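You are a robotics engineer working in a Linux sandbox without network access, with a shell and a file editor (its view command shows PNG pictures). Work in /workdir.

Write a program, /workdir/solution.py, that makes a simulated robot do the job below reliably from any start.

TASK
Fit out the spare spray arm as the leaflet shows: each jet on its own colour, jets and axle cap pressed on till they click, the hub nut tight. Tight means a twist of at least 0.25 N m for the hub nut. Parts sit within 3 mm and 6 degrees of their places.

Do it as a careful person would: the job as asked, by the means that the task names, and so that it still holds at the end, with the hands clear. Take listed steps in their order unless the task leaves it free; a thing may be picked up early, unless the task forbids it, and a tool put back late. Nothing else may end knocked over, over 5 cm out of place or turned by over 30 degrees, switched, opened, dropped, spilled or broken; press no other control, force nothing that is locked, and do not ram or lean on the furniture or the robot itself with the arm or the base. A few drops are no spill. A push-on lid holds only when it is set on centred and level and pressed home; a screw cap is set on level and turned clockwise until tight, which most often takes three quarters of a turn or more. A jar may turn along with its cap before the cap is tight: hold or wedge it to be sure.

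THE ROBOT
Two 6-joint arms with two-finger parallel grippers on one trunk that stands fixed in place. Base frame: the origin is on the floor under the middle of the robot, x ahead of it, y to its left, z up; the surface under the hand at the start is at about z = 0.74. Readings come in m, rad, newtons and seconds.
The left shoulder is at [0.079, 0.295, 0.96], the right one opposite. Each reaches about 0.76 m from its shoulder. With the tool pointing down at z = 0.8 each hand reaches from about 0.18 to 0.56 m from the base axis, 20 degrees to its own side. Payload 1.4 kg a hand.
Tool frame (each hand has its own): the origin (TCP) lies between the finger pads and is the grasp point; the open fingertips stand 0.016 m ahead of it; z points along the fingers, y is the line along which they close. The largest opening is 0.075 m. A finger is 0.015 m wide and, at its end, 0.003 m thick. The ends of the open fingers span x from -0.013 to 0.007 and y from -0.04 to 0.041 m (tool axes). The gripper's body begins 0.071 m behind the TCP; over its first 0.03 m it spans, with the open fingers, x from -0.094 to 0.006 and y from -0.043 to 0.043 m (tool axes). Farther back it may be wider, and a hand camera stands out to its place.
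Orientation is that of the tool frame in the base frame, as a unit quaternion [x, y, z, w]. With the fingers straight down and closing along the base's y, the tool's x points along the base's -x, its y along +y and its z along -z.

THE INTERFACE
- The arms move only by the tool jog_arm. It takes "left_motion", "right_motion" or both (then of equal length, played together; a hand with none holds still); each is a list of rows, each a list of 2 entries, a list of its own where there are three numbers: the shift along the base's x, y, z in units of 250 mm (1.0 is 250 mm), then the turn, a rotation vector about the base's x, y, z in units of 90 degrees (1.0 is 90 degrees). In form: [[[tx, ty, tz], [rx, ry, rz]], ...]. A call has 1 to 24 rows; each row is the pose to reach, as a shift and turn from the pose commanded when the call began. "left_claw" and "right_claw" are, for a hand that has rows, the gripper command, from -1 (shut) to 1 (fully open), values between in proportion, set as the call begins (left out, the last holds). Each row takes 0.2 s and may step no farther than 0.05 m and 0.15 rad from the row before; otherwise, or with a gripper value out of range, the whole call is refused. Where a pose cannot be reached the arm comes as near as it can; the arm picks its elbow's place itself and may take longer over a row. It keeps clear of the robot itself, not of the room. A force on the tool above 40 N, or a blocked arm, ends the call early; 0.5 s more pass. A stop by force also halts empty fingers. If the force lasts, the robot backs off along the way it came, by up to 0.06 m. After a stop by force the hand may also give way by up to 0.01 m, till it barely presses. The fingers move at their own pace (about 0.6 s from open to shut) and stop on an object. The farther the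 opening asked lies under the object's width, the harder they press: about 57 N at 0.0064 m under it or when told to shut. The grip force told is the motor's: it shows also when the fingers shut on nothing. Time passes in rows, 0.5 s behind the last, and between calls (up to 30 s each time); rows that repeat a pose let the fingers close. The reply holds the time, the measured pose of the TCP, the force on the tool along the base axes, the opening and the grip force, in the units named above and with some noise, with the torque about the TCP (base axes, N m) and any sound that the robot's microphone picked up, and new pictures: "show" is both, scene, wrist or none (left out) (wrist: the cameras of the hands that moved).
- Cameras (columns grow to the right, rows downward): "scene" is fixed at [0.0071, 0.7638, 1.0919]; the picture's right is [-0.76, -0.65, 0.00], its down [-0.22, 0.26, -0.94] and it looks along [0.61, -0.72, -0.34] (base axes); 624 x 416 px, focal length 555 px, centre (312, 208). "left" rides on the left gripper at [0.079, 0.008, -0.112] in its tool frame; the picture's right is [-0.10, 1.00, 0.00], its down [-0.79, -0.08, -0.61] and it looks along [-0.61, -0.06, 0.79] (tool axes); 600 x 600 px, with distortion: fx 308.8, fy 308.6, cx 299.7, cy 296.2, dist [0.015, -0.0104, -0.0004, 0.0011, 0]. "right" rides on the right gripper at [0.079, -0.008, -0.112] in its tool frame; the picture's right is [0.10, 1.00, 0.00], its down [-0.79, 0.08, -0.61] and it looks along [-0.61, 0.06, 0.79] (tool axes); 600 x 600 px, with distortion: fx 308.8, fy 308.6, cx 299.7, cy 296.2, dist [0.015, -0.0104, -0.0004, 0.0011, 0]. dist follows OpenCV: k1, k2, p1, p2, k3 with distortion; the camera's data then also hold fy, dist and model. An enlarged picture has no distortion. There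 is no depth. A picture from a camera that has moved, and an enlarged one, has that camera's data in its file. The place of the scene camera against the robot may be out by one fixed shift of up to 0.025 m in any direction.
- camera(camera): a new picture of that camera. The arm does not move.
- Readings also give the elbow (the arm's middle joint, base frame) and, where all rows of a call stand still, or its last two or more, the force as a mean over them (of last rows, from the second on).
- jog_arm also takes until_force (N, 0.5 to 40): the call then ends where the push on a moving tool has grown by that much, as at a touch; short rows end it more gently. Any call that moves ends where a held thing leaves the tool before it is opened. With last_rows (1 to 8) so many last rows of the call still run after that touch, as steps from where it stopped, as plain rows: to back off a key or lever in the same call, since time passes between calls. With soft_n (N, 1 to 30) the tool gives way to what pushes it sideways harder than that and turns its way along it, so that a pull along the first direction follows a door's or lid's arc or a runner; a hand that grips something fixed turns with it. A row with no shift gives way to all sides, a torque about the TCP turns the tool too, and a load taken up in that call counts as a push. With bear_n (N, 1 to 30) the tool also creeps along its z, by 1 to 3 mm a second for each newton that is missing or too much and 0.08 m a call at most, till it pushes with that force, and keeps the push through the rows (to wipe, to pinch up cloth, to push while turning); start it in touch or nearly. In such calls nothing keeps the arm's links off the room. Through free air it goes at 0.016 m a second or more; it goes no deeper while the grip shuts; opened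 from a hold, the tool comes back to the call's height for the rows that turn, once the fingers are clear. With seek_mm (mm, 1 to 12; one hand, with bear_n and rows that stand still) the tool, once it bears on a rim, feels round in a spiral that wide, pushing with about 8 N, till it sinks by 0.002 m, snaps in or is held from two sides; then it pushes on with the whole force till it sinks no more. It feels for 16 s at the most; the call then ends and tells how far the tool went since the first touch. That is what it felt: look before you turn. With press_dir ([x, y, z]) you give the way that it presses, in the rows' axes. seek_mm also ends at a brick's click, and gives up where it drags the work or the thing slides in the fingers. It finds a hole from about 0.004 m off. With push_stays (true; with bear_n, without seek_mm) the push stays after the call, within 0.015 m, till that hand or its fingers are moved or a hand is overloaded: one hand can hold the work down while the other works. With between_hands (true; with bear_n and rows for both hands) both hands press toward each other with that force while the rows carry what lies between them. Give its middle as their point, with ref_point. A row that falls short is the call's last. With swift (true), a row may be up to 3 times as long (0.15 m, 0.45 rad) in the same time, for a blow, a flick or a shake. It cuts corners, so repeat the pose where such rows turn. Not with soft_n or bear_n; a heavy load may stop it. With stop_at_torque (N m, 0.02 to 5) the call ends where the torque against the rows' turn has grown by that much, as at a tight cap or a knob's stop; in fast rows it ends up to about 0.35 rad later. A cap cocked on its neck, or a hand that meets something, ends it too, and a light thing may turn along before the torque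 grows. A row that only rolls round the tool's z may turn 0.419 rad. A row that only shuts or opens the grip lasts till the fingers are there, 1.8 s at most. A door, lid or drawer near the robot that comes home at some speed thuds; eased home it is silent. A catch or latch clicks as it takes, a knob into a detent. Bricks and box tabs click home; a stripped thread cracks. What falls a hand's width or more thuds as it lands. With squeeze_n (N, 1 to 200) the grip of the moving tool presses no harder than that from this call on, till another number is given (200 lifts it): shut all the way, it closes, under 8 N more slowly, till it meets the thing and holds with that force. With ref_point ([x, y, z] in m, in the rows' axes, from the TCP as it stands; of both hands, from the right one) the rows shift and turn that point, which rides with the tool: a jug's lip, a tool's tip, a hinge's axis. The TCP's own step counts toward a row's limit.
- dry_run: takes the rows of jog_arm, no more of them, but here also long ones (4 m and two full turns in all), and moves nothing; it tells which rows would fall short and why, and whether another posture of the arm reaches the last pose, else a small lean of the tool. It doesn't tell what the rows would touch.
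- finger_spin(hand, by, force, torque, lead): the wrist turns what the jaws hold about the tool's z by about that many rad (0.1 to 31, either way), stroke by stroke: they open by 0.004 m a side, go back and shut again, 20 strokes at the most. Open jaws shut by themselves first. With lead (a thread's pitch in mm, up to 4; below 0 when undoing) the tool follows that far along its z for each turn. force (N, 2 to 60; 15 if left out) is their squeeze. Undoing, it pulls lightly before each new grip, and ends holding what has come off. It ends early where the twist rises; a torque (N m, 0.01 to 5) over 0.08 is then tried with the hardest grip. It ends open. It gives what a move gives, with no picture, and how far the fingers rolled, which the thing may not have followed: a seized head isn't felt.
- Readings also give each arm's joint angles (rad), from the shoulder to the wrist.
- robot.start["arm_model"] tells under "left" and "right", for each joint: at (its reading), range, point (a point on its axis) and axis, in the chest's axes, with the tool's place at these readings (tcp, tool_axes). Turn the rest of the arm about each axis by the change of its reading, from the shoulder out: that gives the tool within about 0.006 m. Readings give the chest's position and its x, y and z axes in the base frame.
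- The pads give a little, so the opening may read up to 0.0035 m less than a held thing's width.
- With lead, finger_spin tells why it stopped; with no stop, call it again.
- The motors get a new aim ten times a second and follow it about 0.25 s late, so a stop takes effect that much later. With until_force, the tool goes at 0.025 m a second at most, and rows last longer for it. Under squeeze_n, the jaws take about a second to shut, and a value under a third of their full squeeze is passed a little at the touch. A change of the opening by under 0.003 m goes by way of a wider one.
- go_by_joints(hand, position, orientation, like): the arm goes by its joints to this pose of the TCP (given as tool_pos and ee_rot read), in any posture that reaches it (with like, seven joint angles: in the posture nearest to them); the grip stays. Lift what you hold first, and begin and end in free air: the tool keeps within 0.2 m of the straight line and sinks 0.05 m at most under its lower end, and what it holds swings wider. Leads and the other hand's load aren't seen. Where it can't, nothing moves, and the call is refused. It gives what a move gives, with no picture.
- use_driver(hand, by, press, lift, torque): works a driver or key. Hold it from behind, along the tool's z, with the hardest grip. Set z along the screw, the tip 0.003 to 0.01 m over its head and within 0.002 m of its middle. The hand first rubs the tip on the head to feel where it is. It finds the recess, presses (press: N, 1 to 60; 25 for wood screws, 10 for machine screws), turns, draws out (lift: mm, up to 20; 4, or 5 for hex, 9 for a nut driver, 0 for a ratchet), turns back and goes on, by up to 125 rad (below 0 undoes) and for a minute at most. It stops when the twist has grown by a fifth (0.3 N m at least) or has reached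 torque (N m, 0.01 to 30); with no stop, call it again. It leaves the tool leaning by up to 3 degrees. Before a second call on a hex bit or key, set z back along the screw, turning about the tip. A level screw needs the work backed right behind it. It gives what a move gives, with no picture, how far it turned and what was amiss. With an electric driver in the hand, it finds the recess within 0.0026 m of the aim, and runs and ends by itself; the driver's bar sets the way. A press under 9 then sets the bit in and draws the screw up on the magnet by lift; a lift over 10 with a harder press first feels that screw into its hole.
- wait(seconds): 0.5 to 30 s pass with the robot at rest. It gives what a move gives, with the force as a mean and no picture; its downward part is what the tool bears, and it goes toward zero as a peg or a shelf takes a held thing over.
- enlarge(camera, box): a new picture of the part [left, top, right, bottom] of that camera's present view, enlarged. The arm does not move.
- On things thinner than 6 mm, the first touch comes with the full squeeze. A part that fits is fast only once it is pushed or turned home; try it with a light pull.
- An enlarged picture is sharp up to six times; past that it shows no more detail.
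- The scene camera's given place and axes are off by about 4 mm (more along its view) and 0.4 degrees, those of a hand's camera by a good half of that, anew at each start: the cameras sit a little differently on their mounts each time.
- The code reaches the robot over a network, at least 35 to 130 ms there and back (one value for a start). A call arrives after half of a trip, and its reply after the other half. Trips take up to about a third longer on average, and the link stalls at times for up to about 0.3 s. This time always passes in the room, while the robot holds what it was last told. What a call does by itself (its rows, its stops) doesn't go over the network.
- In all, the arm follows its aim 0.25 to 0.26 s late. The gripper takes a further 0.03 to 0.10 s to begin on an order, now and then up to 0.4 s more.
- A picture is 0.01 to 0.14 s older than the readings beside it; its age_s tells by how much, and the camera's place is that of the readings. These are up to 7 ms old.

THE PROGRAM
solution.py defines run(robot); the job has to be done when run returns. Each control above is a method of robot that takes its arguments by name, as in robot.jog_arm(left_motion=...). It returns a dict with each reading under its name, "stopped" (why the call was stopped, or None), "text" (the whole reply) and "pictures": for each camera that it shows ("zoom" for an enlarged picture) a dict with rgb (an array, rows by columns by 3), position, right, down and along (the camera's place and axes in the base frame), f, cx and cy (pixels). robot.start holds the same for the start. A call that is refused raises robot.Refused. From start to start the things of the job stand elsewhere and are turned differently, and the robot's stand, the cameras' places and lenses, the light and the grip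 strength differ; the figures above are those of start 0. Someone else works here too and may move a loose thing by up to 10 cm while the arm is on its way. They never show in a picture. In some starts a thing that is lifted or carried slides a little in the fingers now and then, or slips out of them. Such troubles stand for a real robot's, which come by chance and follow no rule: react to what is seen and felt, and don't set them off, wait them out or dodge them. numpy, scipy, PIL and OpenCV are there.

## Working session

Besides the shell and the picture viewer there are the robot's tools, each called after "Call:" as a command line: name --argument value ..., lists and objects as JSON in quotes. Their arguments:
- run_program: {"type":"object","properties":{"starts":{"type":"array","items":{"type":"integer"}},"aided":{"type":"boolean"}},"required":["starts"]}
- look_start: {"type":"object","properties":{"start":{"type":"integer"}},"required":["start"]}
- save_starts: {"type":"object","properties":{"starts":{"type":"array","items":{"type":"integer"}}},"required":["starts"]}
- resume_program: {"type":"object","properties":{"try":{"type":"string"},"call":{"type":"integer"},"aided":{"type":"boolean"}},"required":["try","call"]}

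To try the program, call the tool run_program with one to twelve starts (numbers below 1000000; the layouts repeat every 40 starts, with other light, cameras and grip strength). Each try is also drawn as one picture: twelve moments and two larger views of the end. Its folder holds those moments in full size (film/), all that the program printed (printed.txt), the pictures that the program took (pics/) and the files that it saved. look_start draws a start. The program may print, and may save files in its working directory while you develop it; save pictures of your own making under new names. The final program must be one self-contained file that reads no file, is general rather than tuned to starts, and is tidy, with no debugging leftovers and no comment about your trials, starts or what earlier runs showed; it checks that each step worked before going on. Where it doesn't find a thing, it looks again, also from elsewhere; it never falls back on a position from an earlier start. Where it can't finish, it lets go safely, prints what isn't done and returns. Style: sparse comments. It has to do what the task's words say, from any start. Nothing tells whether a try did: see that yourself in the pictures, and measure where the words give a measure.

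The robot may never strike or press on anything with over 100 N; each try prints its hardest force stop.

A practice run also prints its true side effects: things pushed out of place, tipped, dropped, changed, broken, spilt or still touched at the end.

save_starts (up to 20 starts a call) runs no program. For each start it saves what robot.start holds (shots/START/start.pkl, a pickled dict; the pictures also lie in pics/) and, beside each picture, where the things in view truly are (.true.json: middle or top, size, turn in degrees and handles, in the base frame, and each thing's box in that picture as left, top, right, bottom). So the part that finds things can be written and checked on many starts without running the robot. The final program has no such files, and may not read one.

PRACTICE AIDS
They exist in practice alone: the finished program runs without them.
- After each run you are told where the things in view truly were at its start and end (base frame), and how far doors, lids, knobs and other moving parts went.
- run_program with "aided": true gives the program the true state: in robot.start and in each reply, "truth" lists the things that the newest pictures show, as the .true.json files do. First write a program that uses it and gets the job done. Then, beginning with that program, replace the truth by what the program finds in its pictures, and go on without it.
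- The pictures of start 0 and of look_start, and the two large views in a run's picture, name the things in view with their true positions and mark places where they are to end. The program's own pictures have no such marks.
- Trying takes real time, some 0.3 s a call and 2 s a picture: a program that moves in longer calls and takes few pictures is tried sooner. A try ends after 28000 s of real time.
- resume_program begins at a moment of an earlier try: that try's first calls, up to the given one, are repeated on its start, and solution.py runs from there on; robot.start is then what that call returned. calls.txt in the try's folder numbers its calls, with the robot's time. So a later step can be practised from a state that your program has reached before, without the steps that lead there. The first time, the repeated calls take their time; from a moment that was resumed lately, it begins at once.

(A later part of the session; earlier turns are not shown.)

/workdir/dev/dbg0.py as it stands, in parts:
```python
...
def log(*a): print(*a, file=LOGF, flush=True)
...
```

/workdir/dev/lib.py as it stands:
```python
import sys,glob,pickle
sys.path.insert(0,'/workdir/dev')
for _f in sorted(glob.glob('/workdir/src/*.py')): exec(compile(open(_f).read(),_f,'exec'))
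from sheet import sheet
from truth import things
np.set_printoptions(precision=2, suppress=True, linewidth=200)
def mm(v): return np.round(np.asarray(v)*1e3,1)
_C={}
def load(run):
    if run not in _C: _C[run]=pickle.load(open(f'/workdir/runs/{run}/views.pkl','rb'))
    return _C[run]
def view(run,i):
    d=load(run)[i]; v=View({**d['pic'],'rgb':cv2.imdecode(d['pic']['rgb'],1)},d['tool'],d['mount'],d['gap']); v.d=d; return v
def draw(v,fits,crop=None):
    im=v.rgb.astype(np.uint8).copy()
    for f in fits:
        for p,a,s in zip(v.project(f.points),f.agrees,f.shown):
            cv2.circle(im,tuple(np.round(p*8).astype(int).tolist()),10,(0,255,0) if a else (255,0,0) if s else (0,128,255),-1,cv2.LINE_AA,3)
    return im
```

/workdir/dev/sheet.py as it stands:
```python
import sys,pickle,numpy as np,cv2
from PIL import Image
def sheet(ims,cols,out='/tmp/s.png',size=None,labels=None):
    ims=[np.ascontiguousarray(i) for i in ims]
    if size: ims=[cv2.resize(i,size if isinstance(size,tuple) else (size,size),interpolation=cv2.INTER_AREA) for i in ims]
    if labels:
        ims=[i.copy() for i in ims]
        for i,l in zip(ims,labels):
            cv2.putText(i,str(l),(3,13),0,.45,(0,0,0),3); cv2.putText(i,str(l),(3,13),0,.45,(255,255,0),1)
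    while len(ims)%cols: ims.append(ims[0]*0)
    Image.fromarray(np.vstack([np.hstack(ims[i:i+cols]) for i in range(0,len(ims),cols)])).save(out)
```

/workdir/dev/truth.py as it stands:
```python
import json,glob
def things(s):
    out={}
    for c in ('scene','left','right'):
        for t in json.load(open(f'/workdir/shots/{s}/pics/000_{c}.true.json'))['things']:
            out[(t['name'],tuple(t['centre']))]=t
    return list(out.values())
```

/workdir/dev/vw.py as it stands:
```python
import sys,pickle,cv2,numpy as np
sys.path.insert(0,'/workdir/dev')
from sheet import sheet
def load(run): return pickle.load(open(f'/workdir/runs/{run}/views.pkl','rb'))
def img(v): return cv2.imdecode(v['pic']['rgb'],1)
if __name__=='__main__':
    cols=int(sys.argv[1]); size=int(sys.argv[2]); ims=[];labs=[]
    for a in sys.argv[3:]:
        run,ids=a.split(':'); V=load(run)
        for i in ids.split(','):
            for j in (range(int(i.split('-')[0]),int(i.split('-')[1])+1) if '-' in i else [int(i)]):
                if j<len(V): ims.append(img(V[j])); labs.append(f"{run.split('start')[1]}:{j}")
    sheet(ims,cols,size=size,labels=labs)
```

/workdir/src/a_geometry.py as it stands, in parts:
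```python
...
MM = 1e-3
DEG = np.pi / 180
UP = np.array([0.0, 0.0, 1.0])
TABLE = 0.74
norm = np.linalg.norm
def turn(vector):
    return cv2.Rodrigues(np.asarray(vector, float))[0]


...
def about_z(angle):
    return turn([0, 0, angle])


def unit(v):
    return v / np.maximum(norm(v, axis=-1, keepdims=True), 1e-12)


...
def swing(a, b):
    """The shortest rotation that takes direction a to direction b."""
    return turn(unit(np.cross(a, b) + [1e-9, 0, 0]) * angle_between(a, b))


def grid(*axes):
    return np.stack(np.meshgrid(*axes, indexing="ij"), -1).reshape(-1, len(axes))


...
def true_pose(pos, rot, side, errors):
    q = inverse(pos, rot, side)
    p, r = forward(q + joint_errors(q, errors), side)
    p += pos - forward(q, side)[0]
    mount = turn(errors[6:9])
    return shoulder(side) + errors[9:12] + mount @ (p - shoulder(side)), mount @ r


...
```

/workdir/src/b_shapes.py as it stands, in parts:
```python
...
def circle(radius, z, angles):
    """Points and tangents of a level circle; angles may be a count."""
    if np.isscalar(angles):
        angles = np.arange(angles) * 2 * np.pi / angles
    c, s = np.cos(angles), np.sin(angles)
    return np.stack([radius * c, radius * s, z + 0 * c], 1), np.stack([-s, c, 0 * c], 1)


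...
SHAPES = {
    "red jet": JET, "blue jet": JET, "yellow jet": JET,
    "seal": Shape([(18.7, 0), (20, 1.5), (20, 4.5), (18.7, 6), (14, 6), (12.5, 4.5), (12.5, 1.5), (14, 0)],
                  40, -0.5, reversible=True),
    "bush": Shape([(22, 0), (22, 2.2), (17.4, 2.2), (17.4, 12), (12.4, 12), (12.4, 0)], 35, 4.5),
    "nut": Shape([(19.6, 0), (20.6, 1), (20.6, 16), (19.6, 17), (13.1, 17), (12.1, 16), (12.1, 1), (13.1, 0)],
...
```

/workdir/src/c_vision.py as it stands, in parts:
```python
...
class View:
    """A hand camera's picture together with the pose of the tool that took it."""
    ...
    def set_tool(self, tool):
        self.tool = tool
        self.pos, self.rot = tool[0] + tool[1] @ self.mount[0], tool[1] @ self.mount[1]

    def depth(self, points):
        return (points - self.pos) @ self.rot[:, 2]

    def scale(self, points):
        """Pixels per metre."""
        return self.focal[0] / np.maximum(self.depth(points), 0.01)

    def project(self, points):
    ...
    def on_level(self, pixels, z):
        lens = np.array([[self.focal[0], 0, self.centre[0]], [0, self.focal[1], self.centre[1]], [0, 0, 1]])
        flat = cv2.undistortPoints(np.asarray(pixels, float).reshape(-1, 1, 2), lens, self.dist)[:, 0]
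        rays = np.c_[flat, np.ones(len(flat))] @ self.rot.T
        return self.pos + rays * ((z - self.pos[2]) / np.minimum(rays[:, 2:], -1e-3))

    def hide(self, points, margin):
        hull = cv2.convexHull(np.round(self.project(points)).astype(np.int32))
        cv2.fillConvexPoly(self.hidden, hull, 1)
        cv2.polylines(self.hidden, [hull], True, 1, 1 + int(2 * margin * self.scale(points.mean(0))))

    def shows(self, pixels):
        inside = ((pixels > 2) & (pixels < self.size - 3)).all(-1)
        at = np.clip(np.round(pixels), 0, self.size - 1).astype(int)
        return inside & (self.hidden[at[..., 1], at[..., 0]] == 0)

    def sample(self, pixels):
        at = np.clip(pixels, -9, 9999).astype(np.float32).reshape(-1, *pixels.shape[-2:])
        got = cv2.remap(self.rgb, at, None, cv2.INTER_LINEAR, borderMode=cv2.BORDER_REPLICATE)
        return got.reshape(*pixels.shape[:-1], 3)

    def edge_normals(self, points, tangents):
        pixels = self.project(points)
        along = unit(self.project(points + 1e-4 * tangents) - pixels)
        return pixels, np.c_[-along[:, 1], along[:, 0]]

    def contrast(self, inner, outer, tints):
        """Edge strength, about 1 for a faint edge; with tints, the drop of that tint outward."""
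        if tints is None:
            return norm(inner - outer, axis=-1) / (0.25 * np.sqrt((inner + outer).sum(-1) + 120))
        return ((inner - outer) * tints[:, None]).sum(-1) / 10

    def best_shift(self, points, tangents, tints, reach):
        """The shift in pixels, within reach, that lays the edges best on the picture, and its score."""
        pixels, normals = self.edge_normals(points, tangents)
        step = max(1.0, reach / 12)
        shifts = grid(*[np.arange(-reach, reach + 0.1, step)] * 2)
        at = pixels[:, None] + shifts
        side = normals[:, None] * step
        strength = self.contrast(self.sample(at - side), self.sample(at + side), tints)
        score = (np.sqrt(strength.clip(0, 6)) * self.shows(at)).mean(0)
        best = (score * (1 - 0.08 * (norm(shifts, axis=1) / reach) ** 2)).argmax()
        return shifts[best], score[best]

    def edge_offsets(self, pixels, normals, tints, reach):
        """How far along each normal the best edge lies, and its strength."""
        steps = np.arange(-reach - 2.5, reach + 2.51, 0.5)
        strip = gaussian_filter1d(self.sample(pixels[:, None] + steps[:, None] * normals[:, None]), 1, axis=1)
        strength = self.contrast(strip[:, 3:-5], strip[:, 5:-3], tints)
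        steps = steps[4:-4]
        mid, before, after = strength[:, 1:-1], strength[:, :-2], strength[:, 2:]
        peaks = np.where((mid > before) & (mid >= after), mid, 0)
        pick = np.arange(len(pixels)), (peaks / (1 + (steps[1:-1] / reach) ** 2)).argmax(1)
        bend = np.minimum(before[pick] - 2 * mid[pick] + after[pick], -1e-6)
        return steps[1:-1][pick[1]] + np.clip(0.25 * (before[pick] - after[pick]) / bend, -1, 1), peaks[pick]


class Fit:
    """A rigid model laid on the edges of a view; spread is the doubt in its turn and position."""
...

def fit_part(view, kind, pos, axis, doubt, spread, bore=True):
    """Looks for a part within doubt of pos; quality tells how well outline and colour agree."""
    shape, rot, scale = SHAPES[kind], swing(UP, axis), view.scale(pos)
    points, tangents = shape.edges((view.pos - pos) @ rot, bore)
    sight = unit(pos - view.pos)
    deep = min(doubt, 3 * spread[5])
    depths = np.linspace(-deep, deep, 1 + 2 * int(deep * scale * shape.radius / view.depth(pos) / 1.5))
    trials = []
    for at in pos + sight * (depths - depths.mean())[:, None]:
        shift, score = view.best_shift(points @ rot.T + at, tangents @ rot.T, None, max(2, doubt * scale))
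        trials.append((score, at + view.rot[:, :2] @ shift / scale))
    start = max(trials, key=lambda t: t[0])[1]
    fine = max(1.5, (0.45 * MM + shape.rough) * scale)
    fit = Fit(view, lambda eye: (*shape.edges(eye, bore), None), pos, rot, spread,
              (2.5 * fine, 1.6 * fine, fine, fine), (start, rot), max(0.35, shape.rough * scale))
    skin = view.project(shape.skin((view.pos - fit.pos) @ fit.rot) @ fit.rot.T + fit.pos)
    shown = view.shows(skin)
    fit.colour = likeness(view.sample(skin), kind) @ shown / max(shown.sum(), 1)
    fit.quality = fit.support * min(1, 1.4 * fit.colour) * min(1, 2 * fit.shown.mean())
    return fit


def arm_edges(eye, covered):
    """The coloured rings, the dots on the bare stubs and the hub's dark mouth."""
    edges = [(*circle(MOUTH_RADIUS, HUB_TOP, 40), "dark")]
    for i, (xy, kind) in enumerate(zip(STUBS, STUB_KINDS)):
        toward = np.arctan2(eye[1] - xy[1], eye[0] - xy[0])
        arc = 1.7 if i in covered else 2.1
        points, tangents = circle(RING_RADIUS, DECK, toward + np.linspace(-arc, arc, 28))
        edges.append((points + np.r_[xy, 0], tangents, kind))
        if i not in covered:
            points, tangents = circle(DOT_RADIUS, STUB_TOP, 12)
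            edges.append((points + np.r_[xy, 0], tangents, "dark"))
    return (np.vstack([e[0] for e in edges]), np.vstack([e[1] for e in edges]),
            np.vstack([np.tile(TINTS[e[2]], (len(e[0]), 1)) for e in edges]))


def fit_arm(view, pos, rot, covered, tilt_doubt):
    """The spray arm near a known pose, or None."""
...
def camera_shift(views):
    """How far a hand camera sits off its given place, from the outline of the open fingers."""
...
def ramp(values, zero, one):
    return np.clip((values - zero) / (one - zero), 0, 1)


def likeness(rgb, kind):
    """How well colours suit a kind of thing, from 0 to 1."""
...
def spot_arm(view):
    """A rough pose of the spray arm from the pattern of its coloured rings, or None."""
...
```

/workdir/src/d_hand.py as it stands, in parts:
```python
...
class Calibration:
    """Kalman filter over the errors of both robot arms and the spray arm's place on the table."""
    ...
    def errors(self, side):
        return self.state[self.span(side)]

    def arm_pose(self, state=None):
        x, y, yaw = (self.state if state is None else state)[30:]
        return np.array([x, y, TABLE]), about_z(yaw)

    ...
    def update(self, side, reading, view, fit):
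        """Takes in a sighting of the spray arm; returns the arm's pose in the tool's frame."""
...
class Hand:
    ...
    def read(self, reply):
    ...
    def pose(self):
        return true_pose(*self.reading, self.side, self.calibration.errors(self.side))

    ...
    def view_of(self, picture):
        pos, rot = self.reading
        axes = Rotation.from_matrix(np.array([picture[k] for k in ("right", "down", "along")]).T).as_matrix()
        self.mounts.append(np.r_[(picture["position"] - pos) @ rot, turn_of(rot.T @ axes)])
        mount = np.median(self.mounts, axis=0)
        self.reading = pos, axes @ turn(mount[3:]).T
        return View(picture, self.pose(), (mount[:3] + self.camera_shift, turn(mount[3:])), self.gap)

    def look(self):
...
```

```bash
cd /workdir && grep -h -v '^    ' runs/011_start13/log.txt | cut -c1-520; grep -h "reach" runs/011_start*/log.txt | grep -v DRY | cut -c1-400 | head -3; python3 dev/vw.py 6 260 011_start25:0-17
```

```text
DRY [0.19 0.25 0.76] 0 0 True [0.28 0.15 2.73 0.26 1.57 0.28] {'stopped': None, 'text': "left hand would fall short: row 1 (row 1: the arm would meet the robot's body; short by 0.127 m and 0.297 rad; no clear posture reaches the last pose from here; it does with the tool turned by [-0.192, 0.192, 0.0] rad about the base axes)", 'left hand would fall short': "row 1 (row 1: the arm would meet the robot's body; short by 0.127 m and 0.297 rad; no clear posture reaches the last pose from here; it does with the tool turn
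DRY [0.19 0.25 0.76] -80 0 True [ 0.6   0.1   2.79  0.25  1.57 -0.8 ] {'stopped': None, 'text': "left hand would fall short: row 1 (row 1: the arm would meet the robot's body; short by 0.087 m and 0.559 rad; no clear posture reaches the last pose from here)", 'left hand would fall short': "row 1 (row 1: the arm would meet the robot's body; short by 0.087 m and 0.559 rad; no clear posture reaches the last pose from here)", 'pictures': {}}
DRY [0.19 0.25 0.76] 0 -25 True [0.21 0.56 2.34 0.66 1.48 0.19] {'stopped': None, 'text': 'every row is in reach', 'every row is in reach': '', 'pictures': {}}
DRY [0.23 0.25 0.76] 0 0 True [0.23 0.26 2.57 0.31 1.57 0.23] {'stopped': None, 'text': 'every row is in reach', 'every row is in reach': '', 'pictures': {}}
DRY [0.2  0.1  0.76] -55 0 True [0.96 0.44 2.28 0.42 1.57 0.  ] {'stopped': None, 'text': "left hand would fall short: row 1 (row 1: the arm would meet the robot's body; short by 0.057 m and 0.209 rad; no clear posture reaches the last pose from here; it does with the tool turned by [-0.297, 0.419, 0.0] rad about the base axes)", 'left hand would fall short': "row 1 (row 1: the arm would meet the robot's body; short by 0.057 m and 0.209 rad; no clear posture reaches the last pose from here; it does with the tool tu
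DRY [0.2  0.1  0.76] 0 0 True [0.83 0.4  2.35 0.39 1.57 0.83] {'stopped': None, 'text': 'every row is in reach', 'every row is in reach': '', 'pictures': {}}
DRY [0.2  0.1  0.83] 0 0 True [0.83 0.18 2.26 0.7  1.57 0.83] {'stopped': None, 'text': 'every row is in reach', 'every row is in reach': '', 'pictures': {}}
DRY [0.76 0.3  0.76] 0 55 True [-0.    1.41  0.67  0.1   1.57 -0.  ] {'stopped': None, 'text': 'every row is in reach', 'every row is in reach': '', 'pictures': {}}
DRY [0.76 0.3  0.76] 0 55 True [-0.    1.48  0.52  0.18  1.57 -0.  ] {'stopped': None, 'text': 'every row is in reach', 'every row is in reach': '', 'pictures': {}}
DRY [0.77 0.3  0.76] 0 55 False [-0.    1.62  0.24  0.32  1.57 -0.  ] {'stopped': None, 'text': 'left hand would fall short: row 1 (row 1: the arm is stretched; short by 0.005 m and 0.017 rad; no clear posture reaches the last pose from here; it does with the tool turned by [0.0, -0.524, 0.0] rad about the base axes)', 'left hand would fall short': 'row 1 (row 1: the arm is stretched; short by 0.005 m and 0.017 rad; no clear posture reaches the last pose from here; it does with the tool turned by [0.0, -0.524, 0.0]
DRY [ 0.3  -0.35  0.9 ] -70 50 False [ 1.22  1.33  0.24  0.7   1.57 -0.  ] {'stopped': None, 'text': 'left hand would fall short: row 1 (row 1: the arm is stretched; short by 0.023 m and 0.052 rad; no clear posture reaches the last pose from here; it does with the tool turned by [-0.489, -0.175, 0.0] rad about the base axes)', 'left hand would fall short': 'row 1 (row 1: the arm is stretched; short by 0.023 m and 0.052 rad; no clear posture reaches the last pose from here; it does with the tool turned by [-0.489, -
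    l 17.9 n 6 true [389.7  29.4 959.5] lag [-79.7  15.9  -1.2] [ 4.4  5.3 -4.7] F [-9.6  7.3 -3.6] M [-0.06 -0.03  0.02] gap 75.0 0.1   ['left hand out of reach, approached as far as the arm can: row 4 (row 4: joint 4 at its end (1 is at the shoulder); short by 0.029 m and 0.052 rad)']
    l 20.3 n 11 true [518.1 236.9 958.1] lag [-41.7 -63.3  -2. ] [ 1.   1.5 -9.9] F [-7.5  1.3 -3.2] M [ 0.04 -0.03 -0.02] gap 75.0 0.1   ['left hand out of reach, approached as far as the arm can: row 9 (row 9: joint 4 at its end (1 is at the shoulder); short by 0.021 m and 0.035 rad)']
    l 22.9 n 12 true [476.5 517.9 960.2] lag [  7.2 -69.    0.2] [ 0.3 -0.2 -8.6] F [-7.2 -3.5 -2.9] M [ 0.02 -0.03 -0.01] gap 75.0 0.0   ['left hand out of reach, approached as far as the arm can: row 10 (row 10: joint 4 at its end (1 is at the shoulder); short by 0.008 m and 0.017 rad)']
```

View /tmp/s.png

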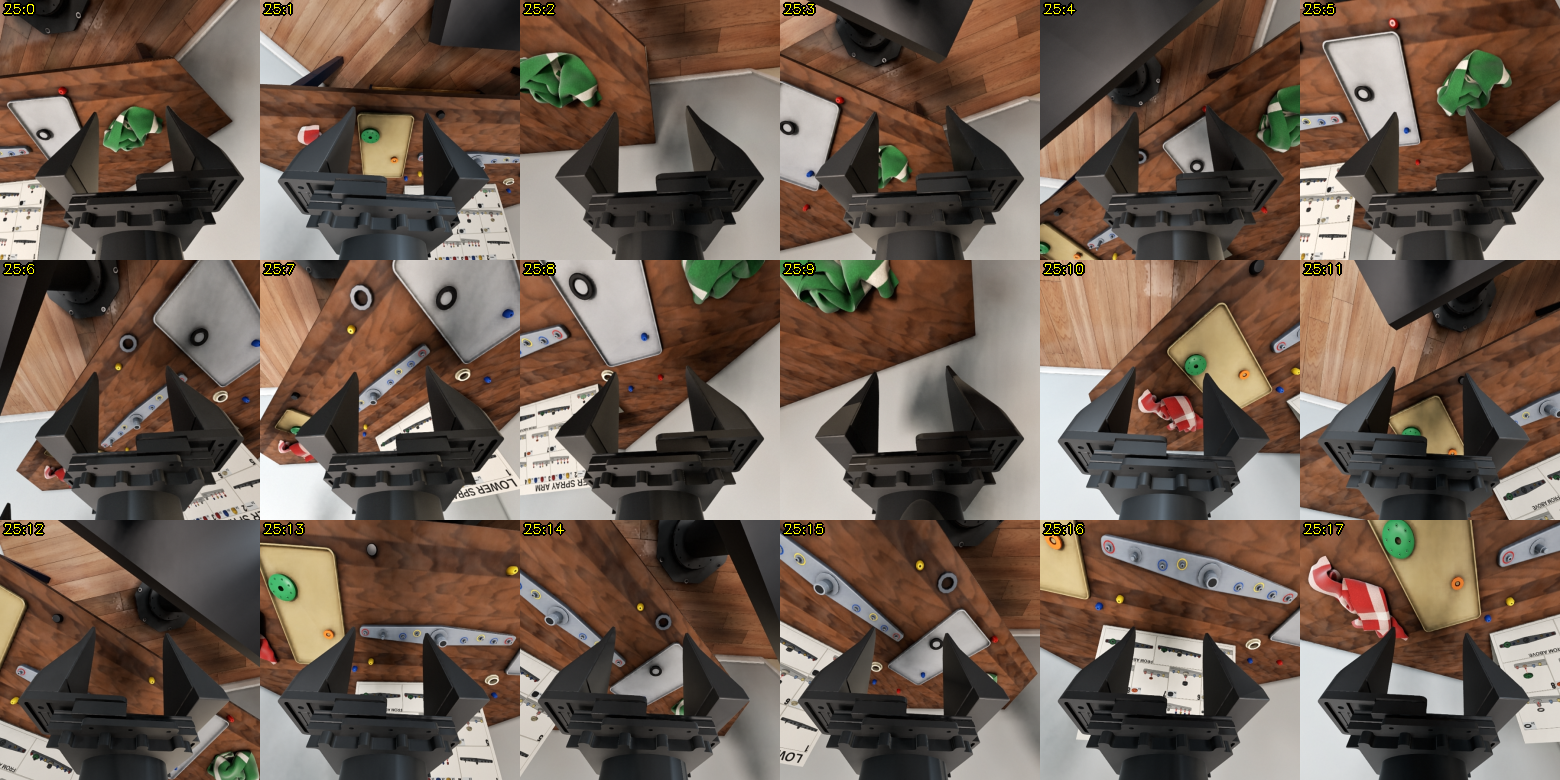

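```bash
cd /workdir
python3 - <<'E'
p='src/c_vision.py'; s=open(p).read()
s=s.replace('''    def hide(self, points, margin):''','''    def footprint(self, cell):
        """Grid lines over the part of the table that is seen steeply enough."""
        pixels = grid(*[np.linspace(4, size - 5, 20) for size in self.size])
        points = self.on_level(pixels, TABLE)
        points = np.vstack([points[self.sees(points)], self.pos, self.pos + 0.02])
        return [np.arange(low, high, cell) for low, high in zip(points.min(0), points.max(0))][:2]

    def from_above(self, xs, ys, z):
        """The picture laid on a level grid, and where it is valid."""
        points = grid(xs, ys, [z]).reshape(len(xs), len(ys), 3)
        return self.sample(self.project(points)), self.sees(points)

    def sees(self, points):
        distance = norm(points - self.pos, axis=-1)
        return (self.shows(self.project(points)) & (self.depth(points) > 0.55 * distance)
                & (self.pos[2] - points[..., 2] > 0.8 * distance * np.minimum(1, distance / 0.8)))

    def hide(self, points, margin):''')
s+='''def spot_parts(view, kinds):
    """Kinds and places of round things of the right size and colour."""
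    cell = 2 * MM
    xs, ys = view.footprint(cell)
    ways = circle(1, 0, 16)[0][:, :2]
    colours, rims = [], []
    for level in 2, 9, 16:
        top, valid = view.from_above(xs, ys, TABLE + level * MM)
        gx, gy = np.gradient(cv2.GaussianBlur(np.log(top + 16), (0, 0), 0.6), axis=(0, 1))
        xx, xy, yy = (gx * gx).sum(-1), (gx * gy).sum(-1), (gy * gy).sum(-1)
        slopes = np.sqrt(np.abs([c * c * xx + 2 * c * s * xy + s * s * yy for c, s in ways[:8].tolist()]))
        edges = ramp(slopes - 0.7 * np.roll(slopes, 4, 0), 0.015, 0.07) * valid
        rims.append(np.array([cv2.dilate(e, np.ones((3, 3))) for e in edges]))
        colours.append(top)
    rims = np.max(rims, axis=0)
    distance = norm(grid(*[np.arange(-15, 16)] * 2), axis=1).reshape(31, 31) * cell
    for kind in kinds:
        shape = SHAPES[kind]
        outline = np.mean([np.roll(rims[i % 8], -np.round(way * (shape.radius - 0.5 * MM) / cell).astype(int), (0, 1))
                           for i, way in enumerate(ways)], axis=0)
        face = (distance < shape.radius - 2 * MM) & (distance > shape.bore + MM)
        suits = cv2.filter2D(likeness(colours[2], kind) * valid, -1, face / face.sum())
        score = cv2.GaussianBlur(outline * ramp(suits, 0.1, 0.8), (0, 0), 0.8)
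        peaks = np.argwhere((score > 0.4) & (score == cv2.dilate(score, np.ones((9, 9)))))
        for i, j in sorted(peaks, key=lambda p: -score[tuple(p)])[:4]:
            yield kind, np.array([xs[i], ys[j]]), score[i, j]


'''
open(p,'w').write(s)
p='src/d_hand.py'; s=open(p).read()
s=s.replace('''        return View(picture, self.pose(), (mount[:3] + self.camera_shift, turn(mount[3:])), self.gap)
''','''        view = View(picture, self.pose(), self.mount(), self.gap)
        view.hand, view.reading = self, self.reading
        return view

    def mount(self):
        mount = np.median(self.mounts, axis=0)
        return mount[:3] + self.camera_shift, turn(mount[3:])

    def correct(self, view):
        """Brings an older view up to the present calibration."""
        view.mount = self.mount()
        view.set_tool(true_pose(*view.reading, self.side, self.calibration.errors(self.side)))
''').replace('''        mount = np.median(self.mounts, axis=0)
        self.reading = pos, axes @ turn(mount[3:]).T
''','''        self.reading = pos, axes @ self.mount()[1].T
''')
open(p,'w').write(s)
E
cat >> dev/lib.py <<'E'
NAME={'seal':'hub seal','bush':'bearing bush','nut':'hub nut','washer':'thrust washer','disc':'spray disc','cap':'axle cap','red jet':'red spray jet','blue jet':'blue spray jet','yellow jet':'yellow spray jet'}
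def offline(run,n=None):
    vs=[view(run,i) for i in range(n or len(load(run)))]; cal=Calibration()
    for h,sd in(('left',1),('right',-1)):
        w=[v for v in vs if v.d['hand']==h]; sh=camera_shift(w)
        for v in w:
            v.side=sd; v.mount=(v.mount[0]+sh,v.mount[1]); v.set_tool(true_pose(*v.d['reading'],sd,cal.errors(sd))); g=spot_arm(v); f=g and fit_arm(v,*g,set(),.06)
            if f and f.agrees.sum()>100 and f.support>.7: cal.update(sd,v.d['reading'],v,f)
    for v in vs: v.set_tool(true_pose(*v.d['reading'],v.side,cal.errors(v.side)))
    return vs,cal
def truth_in(cal,start):
    T=things(start%40); a=[t for t in T if t['name']=='spare spray arm'][0]; p,r=cal.arm_pose(); R=r@about_z(-(a['yaw']+90)*DEG)
    return [dict(t,pos=(p+R@(np.r_[t['centre'][:2],TABLE]-np.r_[a['centre'][:2],TABLE]))[:2]) for t in T]
E
cat > /tmp/d.py <<'E'
import sys,time; sys.path.insert(0,'/workdir/dev')
from lib import *
import collections
good=collections.defaultdict(list); bad=collections.defaultdict(list); ims=[];labs=[]
for s in (13,25,33,6,2):
    vs,cal=offline(f'011_start{s}'); T=truth_in(cal,s); t0=time.time(); seen=collections.Counter(); errs=[]
    for v in vs:
        for kind,xy,sc in spot_parts(v,SHAPES):
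            ped=kind in('seal','washer')
            f=fit_part(v,kind,np.r_[xy,TABLE+(.012 if ped else .002)],UP,.005,[.01]*3+[.01,.01,.002],not ped)
            m=[(norm(t['pos']-f.pos[:2]),i) for i,t in enumerate(T) if t['name']==NAME[kind]]
            if m and min(m)[0]<.015: good[kind].append((sc,f.quality)); seen[min(m)[1]]+=f.quality>.6; errs.append(min(m)[0]); ok=1
            else: bad[kind].append((sc,f.quality)); ok=0
            if (not ok and f.quality>.5) or (ok and f.quality<.5):
                u=v.project(f.pos+UP*.008); w=int(v.scale(f.pos)*.08); ims.append(cv2.getRectSubPix(v.rgb.astype(np.uint8),(w,w),tuple(u))); labs.append(f'{"+" if ok else "-"}{kind[:4]} {sc:.1f} {f.quality:.2f}')
    print(s,round(time.time()-t0,1),[seen[i] for i,t in enumerate(T) if t['name'] in NAME.values()],mm(np.percentile(errs,[50,90,100])))
for k in SHAPES: print(k,len(good[k]),np.percentile(good[k],[0,10,50],axis=0).T.ravel(),len(bad[k]),np.percentile(bad[k],[50,90,100],axis=0).T.ravel() if bad[k] else '')
sheet(ims[:72],12,size=128,labels=labs)
E
python3 /tmp/d.py
```

```text
13 6.3 [np.int64(4), np.int64(4), np.int64(3), np.int64(4), np.int64(1), np.int64(4), np.int64(6), np.int64(2), np.int64(3), np.int64(3), np.int64(5), np.int64(5), np.int64(0)] [ 3.4  7.  12.4]
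25 6.0 [np.int64(7), np.int64(2), np.int64(5), np.int64(8), np.int64(2), np.int64(3), np.int64(4), np.int64(4), np.int64(6), np.int64(3), np.int64(4), np.int64(1), np.int64(4)] [ 3.   8.4 14.9]
33 5.8 [np.int64(6), np.int64(9), np.int64(5), np.int64(9), np.int64(5), np.int64(4), np.int64(2), np.int64(2), np.int64(5), np.int64(5), np.int64(4), np.int64(4), np.int64(2)] [1.5 3.4 8.8]
6 6.1 [np.int64(2), np.int64(4), np.int64(3), np.int64(5), np.int64(5), np.int64(5), np.int64(6), np.int64(4), np.int64(1), np.int64(8), np.int64(8), np.int64(8), np.int64(4)] [ 1.9  6.  14.9]
2 6.0 [np.int64(2), np.int64(3), np.int64(3), np.int64(4), np.int64(3), np.int64(3), np.int64(5), np.int64(6), np.int64(5), np.int64(3), np.int64(4), np.int64(8), np.int64(0)] [ 3.8 12.  14.7]
red jet 46 [0.58 0.99 1.   0.08 0.57 0.87] 82 [0.97 1.   1.   0.31 0.47 0.56]
blue jet 67 [0.53 0.93 0.99 0.17 0.45 0.88] 7 [0.79 0.99 0.99 0.21 0.35 0.43]
yellow jet 48 [0.43 0.98 1.   0.06 0.63 0.85] 2 [0.69 0.73 0.74 0.1  0.1  0.1 ]
seal 24 [0.72 0.96 1.   0.49 0.57 0.88] 191 [0.87 0.97 1.   0.27 0.41 0.73]
bush 24 [0.49 0.9  0.99 0.32 0.74 0.85] 276 [0.58 0.78 1.   0.2  0.31 0.47]
nut 27 [0.74 0.94 1.   0.28 0.74 0.88] 309 [0.94 1.   1.   0.33 0.58 0.78]
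washer 19 [0.96 0.99 1.   0.7  0.74 0.83] 1 [1.   1.   1.   0.54 0.54 0.54]
disc 32 [0.84 1.   1.   0.42 0.76 0.92] 89 [0.89 0.97 1.   0.32 0.41 0.52]
cap 16 [0.87 0.96 1.   0.34 0.45 0.75] 274 [0.94 0.99 1.   0.29 0.43 0.63]
```

View /tmp/s.png

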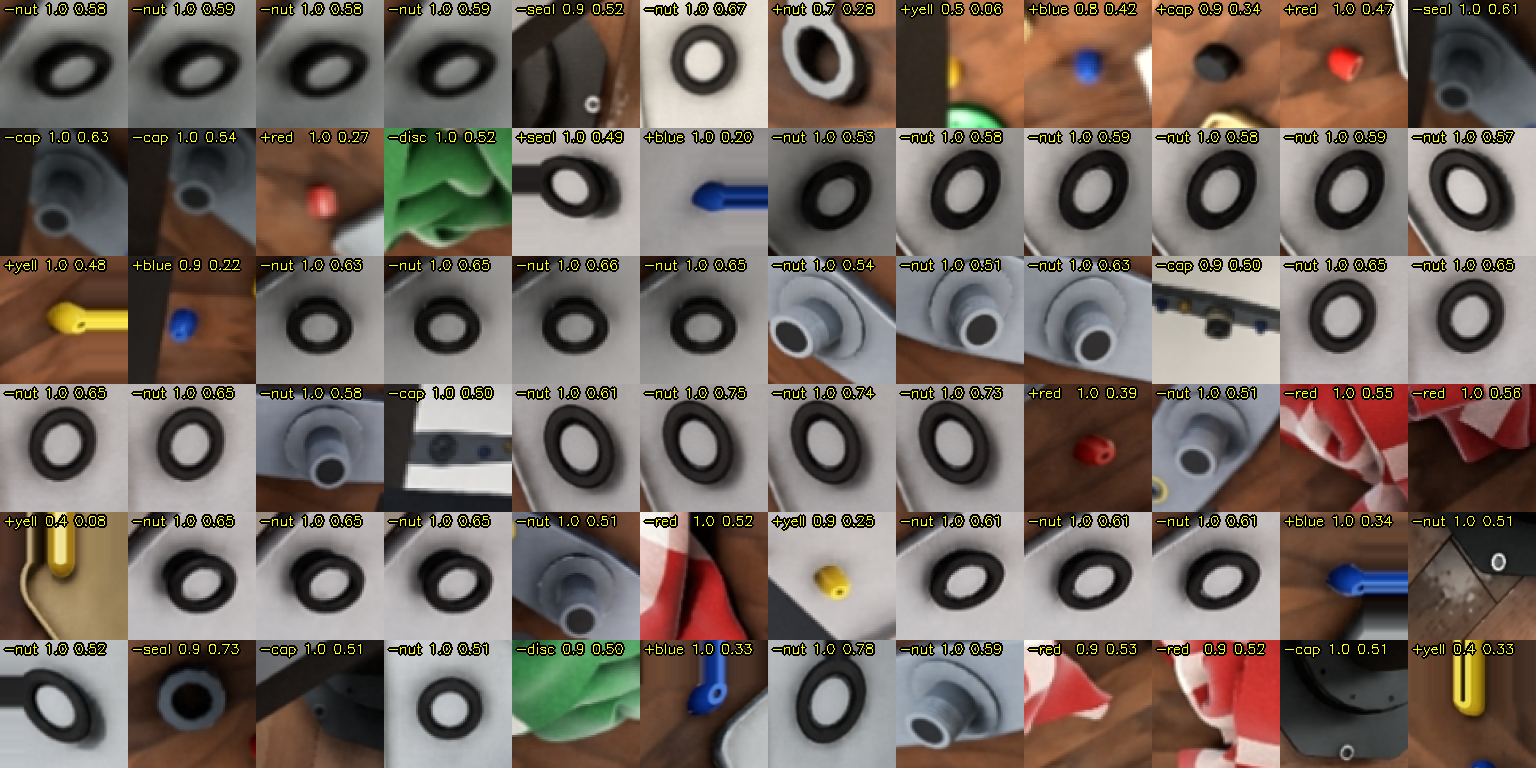

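```bash
cd /workdir && python3 - <<'E'
p='src/c_vision.py'; s=open(p).read()
a=s.index('    def best_shift'); b=s.index('    def edge_offsets')
s=s[:a]+'''    def best_shift(self, points, tangents, tints, reach, skin=None, kind=None):
        """The shift in pixels that lays edges and a coloured skin best on the picture, and its score."""
        pixels, normals = self.edge_normals(points, tangents)
        step = max(1.0, reach / 12)
        shifts = grid(*[np.arange(-int(reach / step), int(reach / step) + 1) * step] * 2)
        at = pixels[:, None] + shifts
        side = normals[:, None] * step
        strength = self.contrast(self.sample(at - side), self.sample(at + side), tints)
        score = (np.sqrt(strength.clip(0, 12)) * self.shows(at)).mean(0)
        if kind:
            at = self.project(skin)[:, None] + shifts
            score *= 0.2 + (likeness(self.sample(at), kind) * self.shows(at)).mean(0)
        best = (score * (1 - 0.08 * (norm(shifts, axis=1) / reach) ** 2)).argmax()
        return shifts[best], score[best]

'''+s[b:]
a=s.index('def fit_part'); b=s.index('def arm_edges')
s=s[:a]+'''def fit_part(view, kind, pos, axis, doubt, spread, bore=True):
    """Looks for a part within doubt of pos; quality tells how well outline and colour agree."""
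    shape, rot, scale = SHAPES[kind], swing(UP, axis), view.scale(pos)
    eye = (view.pos - pos) @ rot
    points, tangents, skin = (p @ rot.T for p in (*shape.edges(eye, bore), shape.skin(eye)))
    deep = min(doubt, 3 * spread[5])
    depths = np.linspace(-deep, deep, 1 + 2 * int(deep * scale * shape.radius / view.depth(pos) / 2))
    trials = []
    for at in pos + unit(pos - view.pos) * (depths - depths.mean())[:, None]:
        shift, score = view.best_shift(points + at, tangents, None, max(3, doubt * scale), skin + at, kind)
        trials.append((score, at + view.rot[:, :2] @ shift / scale))
    start = max(trials, key=lambda t: t[0])[1]
    fine = max(1.5, (0.45 * MM + shape.rough) * scale)
    fit = Fit(view, lambda eye: (*shape.edges(eye, bore), None), pos, rot, spread,
              (fine + 0.7 * MM * scale, fine + 0.3 * MM * scale, fine, fine), (start, rot),
              max(0.45, shape.rough * scale))
    fit.quality = fit.support * min(1, 2 * fit.shown.mean()) * stands_out(view, kind, fit.pos, fit.rot)
    return fit


def stands_out(view, kind, pos, rot):
    """How far a part's place has its colour and differs from what lies around it, from 0 to 1."""
    shape = SHAPES[kind]
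    skin = view.project(shape.skin((view.pos - pos) @ rot) @ rot.T + pos)
    hull, ways = view.project(shape.hull(pos, rot[:, 2])), circle(1, 0, 32)[0][:, :2]
    halo = hull[(hull @ ways.T).argmax(0)] + ways * (2 + 2 * MM * view.scale(pos))
    inside, around = (view.sample(p)[view.shows(p)] for p in (skin, halo))
    if min(len(inside), len(around)) < 5:
        return 0.0
    alike = likeness(around, kind)
    if kind in ("seal", "bush", "nut", "cap"):
        alike *= ramp(np.abs(np.log((around.max(1) + 8) / np.median(inside.max(1) + 8))), 0.3, 0.1)
        alike *= 0.5 if kind == "bush" else 1
    return ramp(likeness(inside, kind).mean(), 0.1, 0.65) * ramp(alike.mean(), 0.9, 0.2)


'''+s[b:]
s=s.replace("edges = ramp(slopes - 0.7 * np.roll(slopes, 4, 0), 0.015, 0.07) * valid","edges = np.sqrt(ramp(slopes - np.roll(slopes, 4, 0), 0.025, 0.3)) * valid")
s=s.replace('''        suits = cv2.filter2D(likeness(colours[2], kind) * valid, -1, face / face.sum())
        score = cv2.GaussianBlur(outline * ramp(suits, 0.1, 0.8), (0, 0), 0.8)
        peaks = np.argwhere((score > 0.4) & (score == cv2.dilate(score, np.ones((9, 9)))))''','''        around = (distance > shape.radius + 4 * MM) & (distance < shape.radius + 10 * MM)
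        suits = cv2.filter2D(likeness(top, kind) * valid, -1, face / face.sum() - 0.4 * around / around.sum())
        score = cv2.GaussianBlur(outline * suits, (0, 0), 0.8)
        peaks = np.argwhere((score > 0.22) & (score == cv2.dilate(score, np.ones((11, 11)))))''')
s=s.replace("    colours, rims = [], []\n","    rims = []\n").replace("        colours.append(top)\n","").replace("np.arange(-15, 16)] * 2), axis=1).reshape(31, 31)","np.arange(-19, 20)] * 2), axis=1).reshape(39, 39)")
open(p,'w').write(s)
E
sed -i 's/\[seen\[i\] for/[int(seen[i]) for/; s/f.quality<.5)/f.quality<.55 and f.shown.all())/' /tmp/d.py; python3 /tmp/d.py
```

```text
13 7.3 [5, 4, 4, 5, 2, 5, 6, 2, 3, 4, 6, 6, 1] [ 3.5  7.7 14.2]
25 6.8 [8, 3, 5, 4, 1, 3, 4, 4, 6, 4, 4, 3, 4] [ 2.8  8.4 12. ]
33 6.9 [6, 9, 5, 5, 6, 4, 2, 2, 5, 5, 5, 7, 3] [1.6 3.5 9.7]
6 7.0 [4, 4, 3, 5, 5, 6, 6, 5, 1, 9, 8, 8, 4] [ 1.9  6.1 12.6]
2 6.8 [4, 3, 4, 4, 2, 3, 5, 6, 5, 4, 4, 3, 0] [ 3.8 11.2 14.7]
red jet 49 [0.24 0.66 0.9  0.02 0.53 0.89] 85 [0.62 0.73 0.85 0.3  0.45 0.63]
blue jet 69 [0.45 0.69 0.92 0.26 0.72 0.94] 22 [0.26 0.54 0.93 0.15 0.5  0.53]
yellow jet 48 [0.3  0.75 0.93 0.04 0.56 0.88] 3 [0.51 0.74 0.8  0.08 0.48 0.58]
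seal 28 [0.3  0.55 0.89 0.54 0.66 0.99] 211 [0.41 0.5  0.75 0.3  0.43 0.83]
bush 27 [0.28 0.4  0.81 0.42 0.59 0.88] 252 [0.3  0.41 0.48 0.25 0.37 0.52]
nut 30 [0.47 0.68 0.95 0.26 0.63 0.88] 290 [0.49 0.67 0.98 0.31 0.51 0.77]
washer 21 [0.28 0.81 0.92 0.76 0.8  0.87] 2 [0.57 0.84 0.91 0.43 0.68 0.74]
disc 25 [0.22 0.49 0.94 0.38 0.79 0.91] 78 [0.48 0.56 0.74 0.19 0.28 0.44]
cap 20 [0.25 0.65 0.84 0.25 0.41 0.77] 279 [0.51 0.69 0.93 0.3  0.46 0.69]
```

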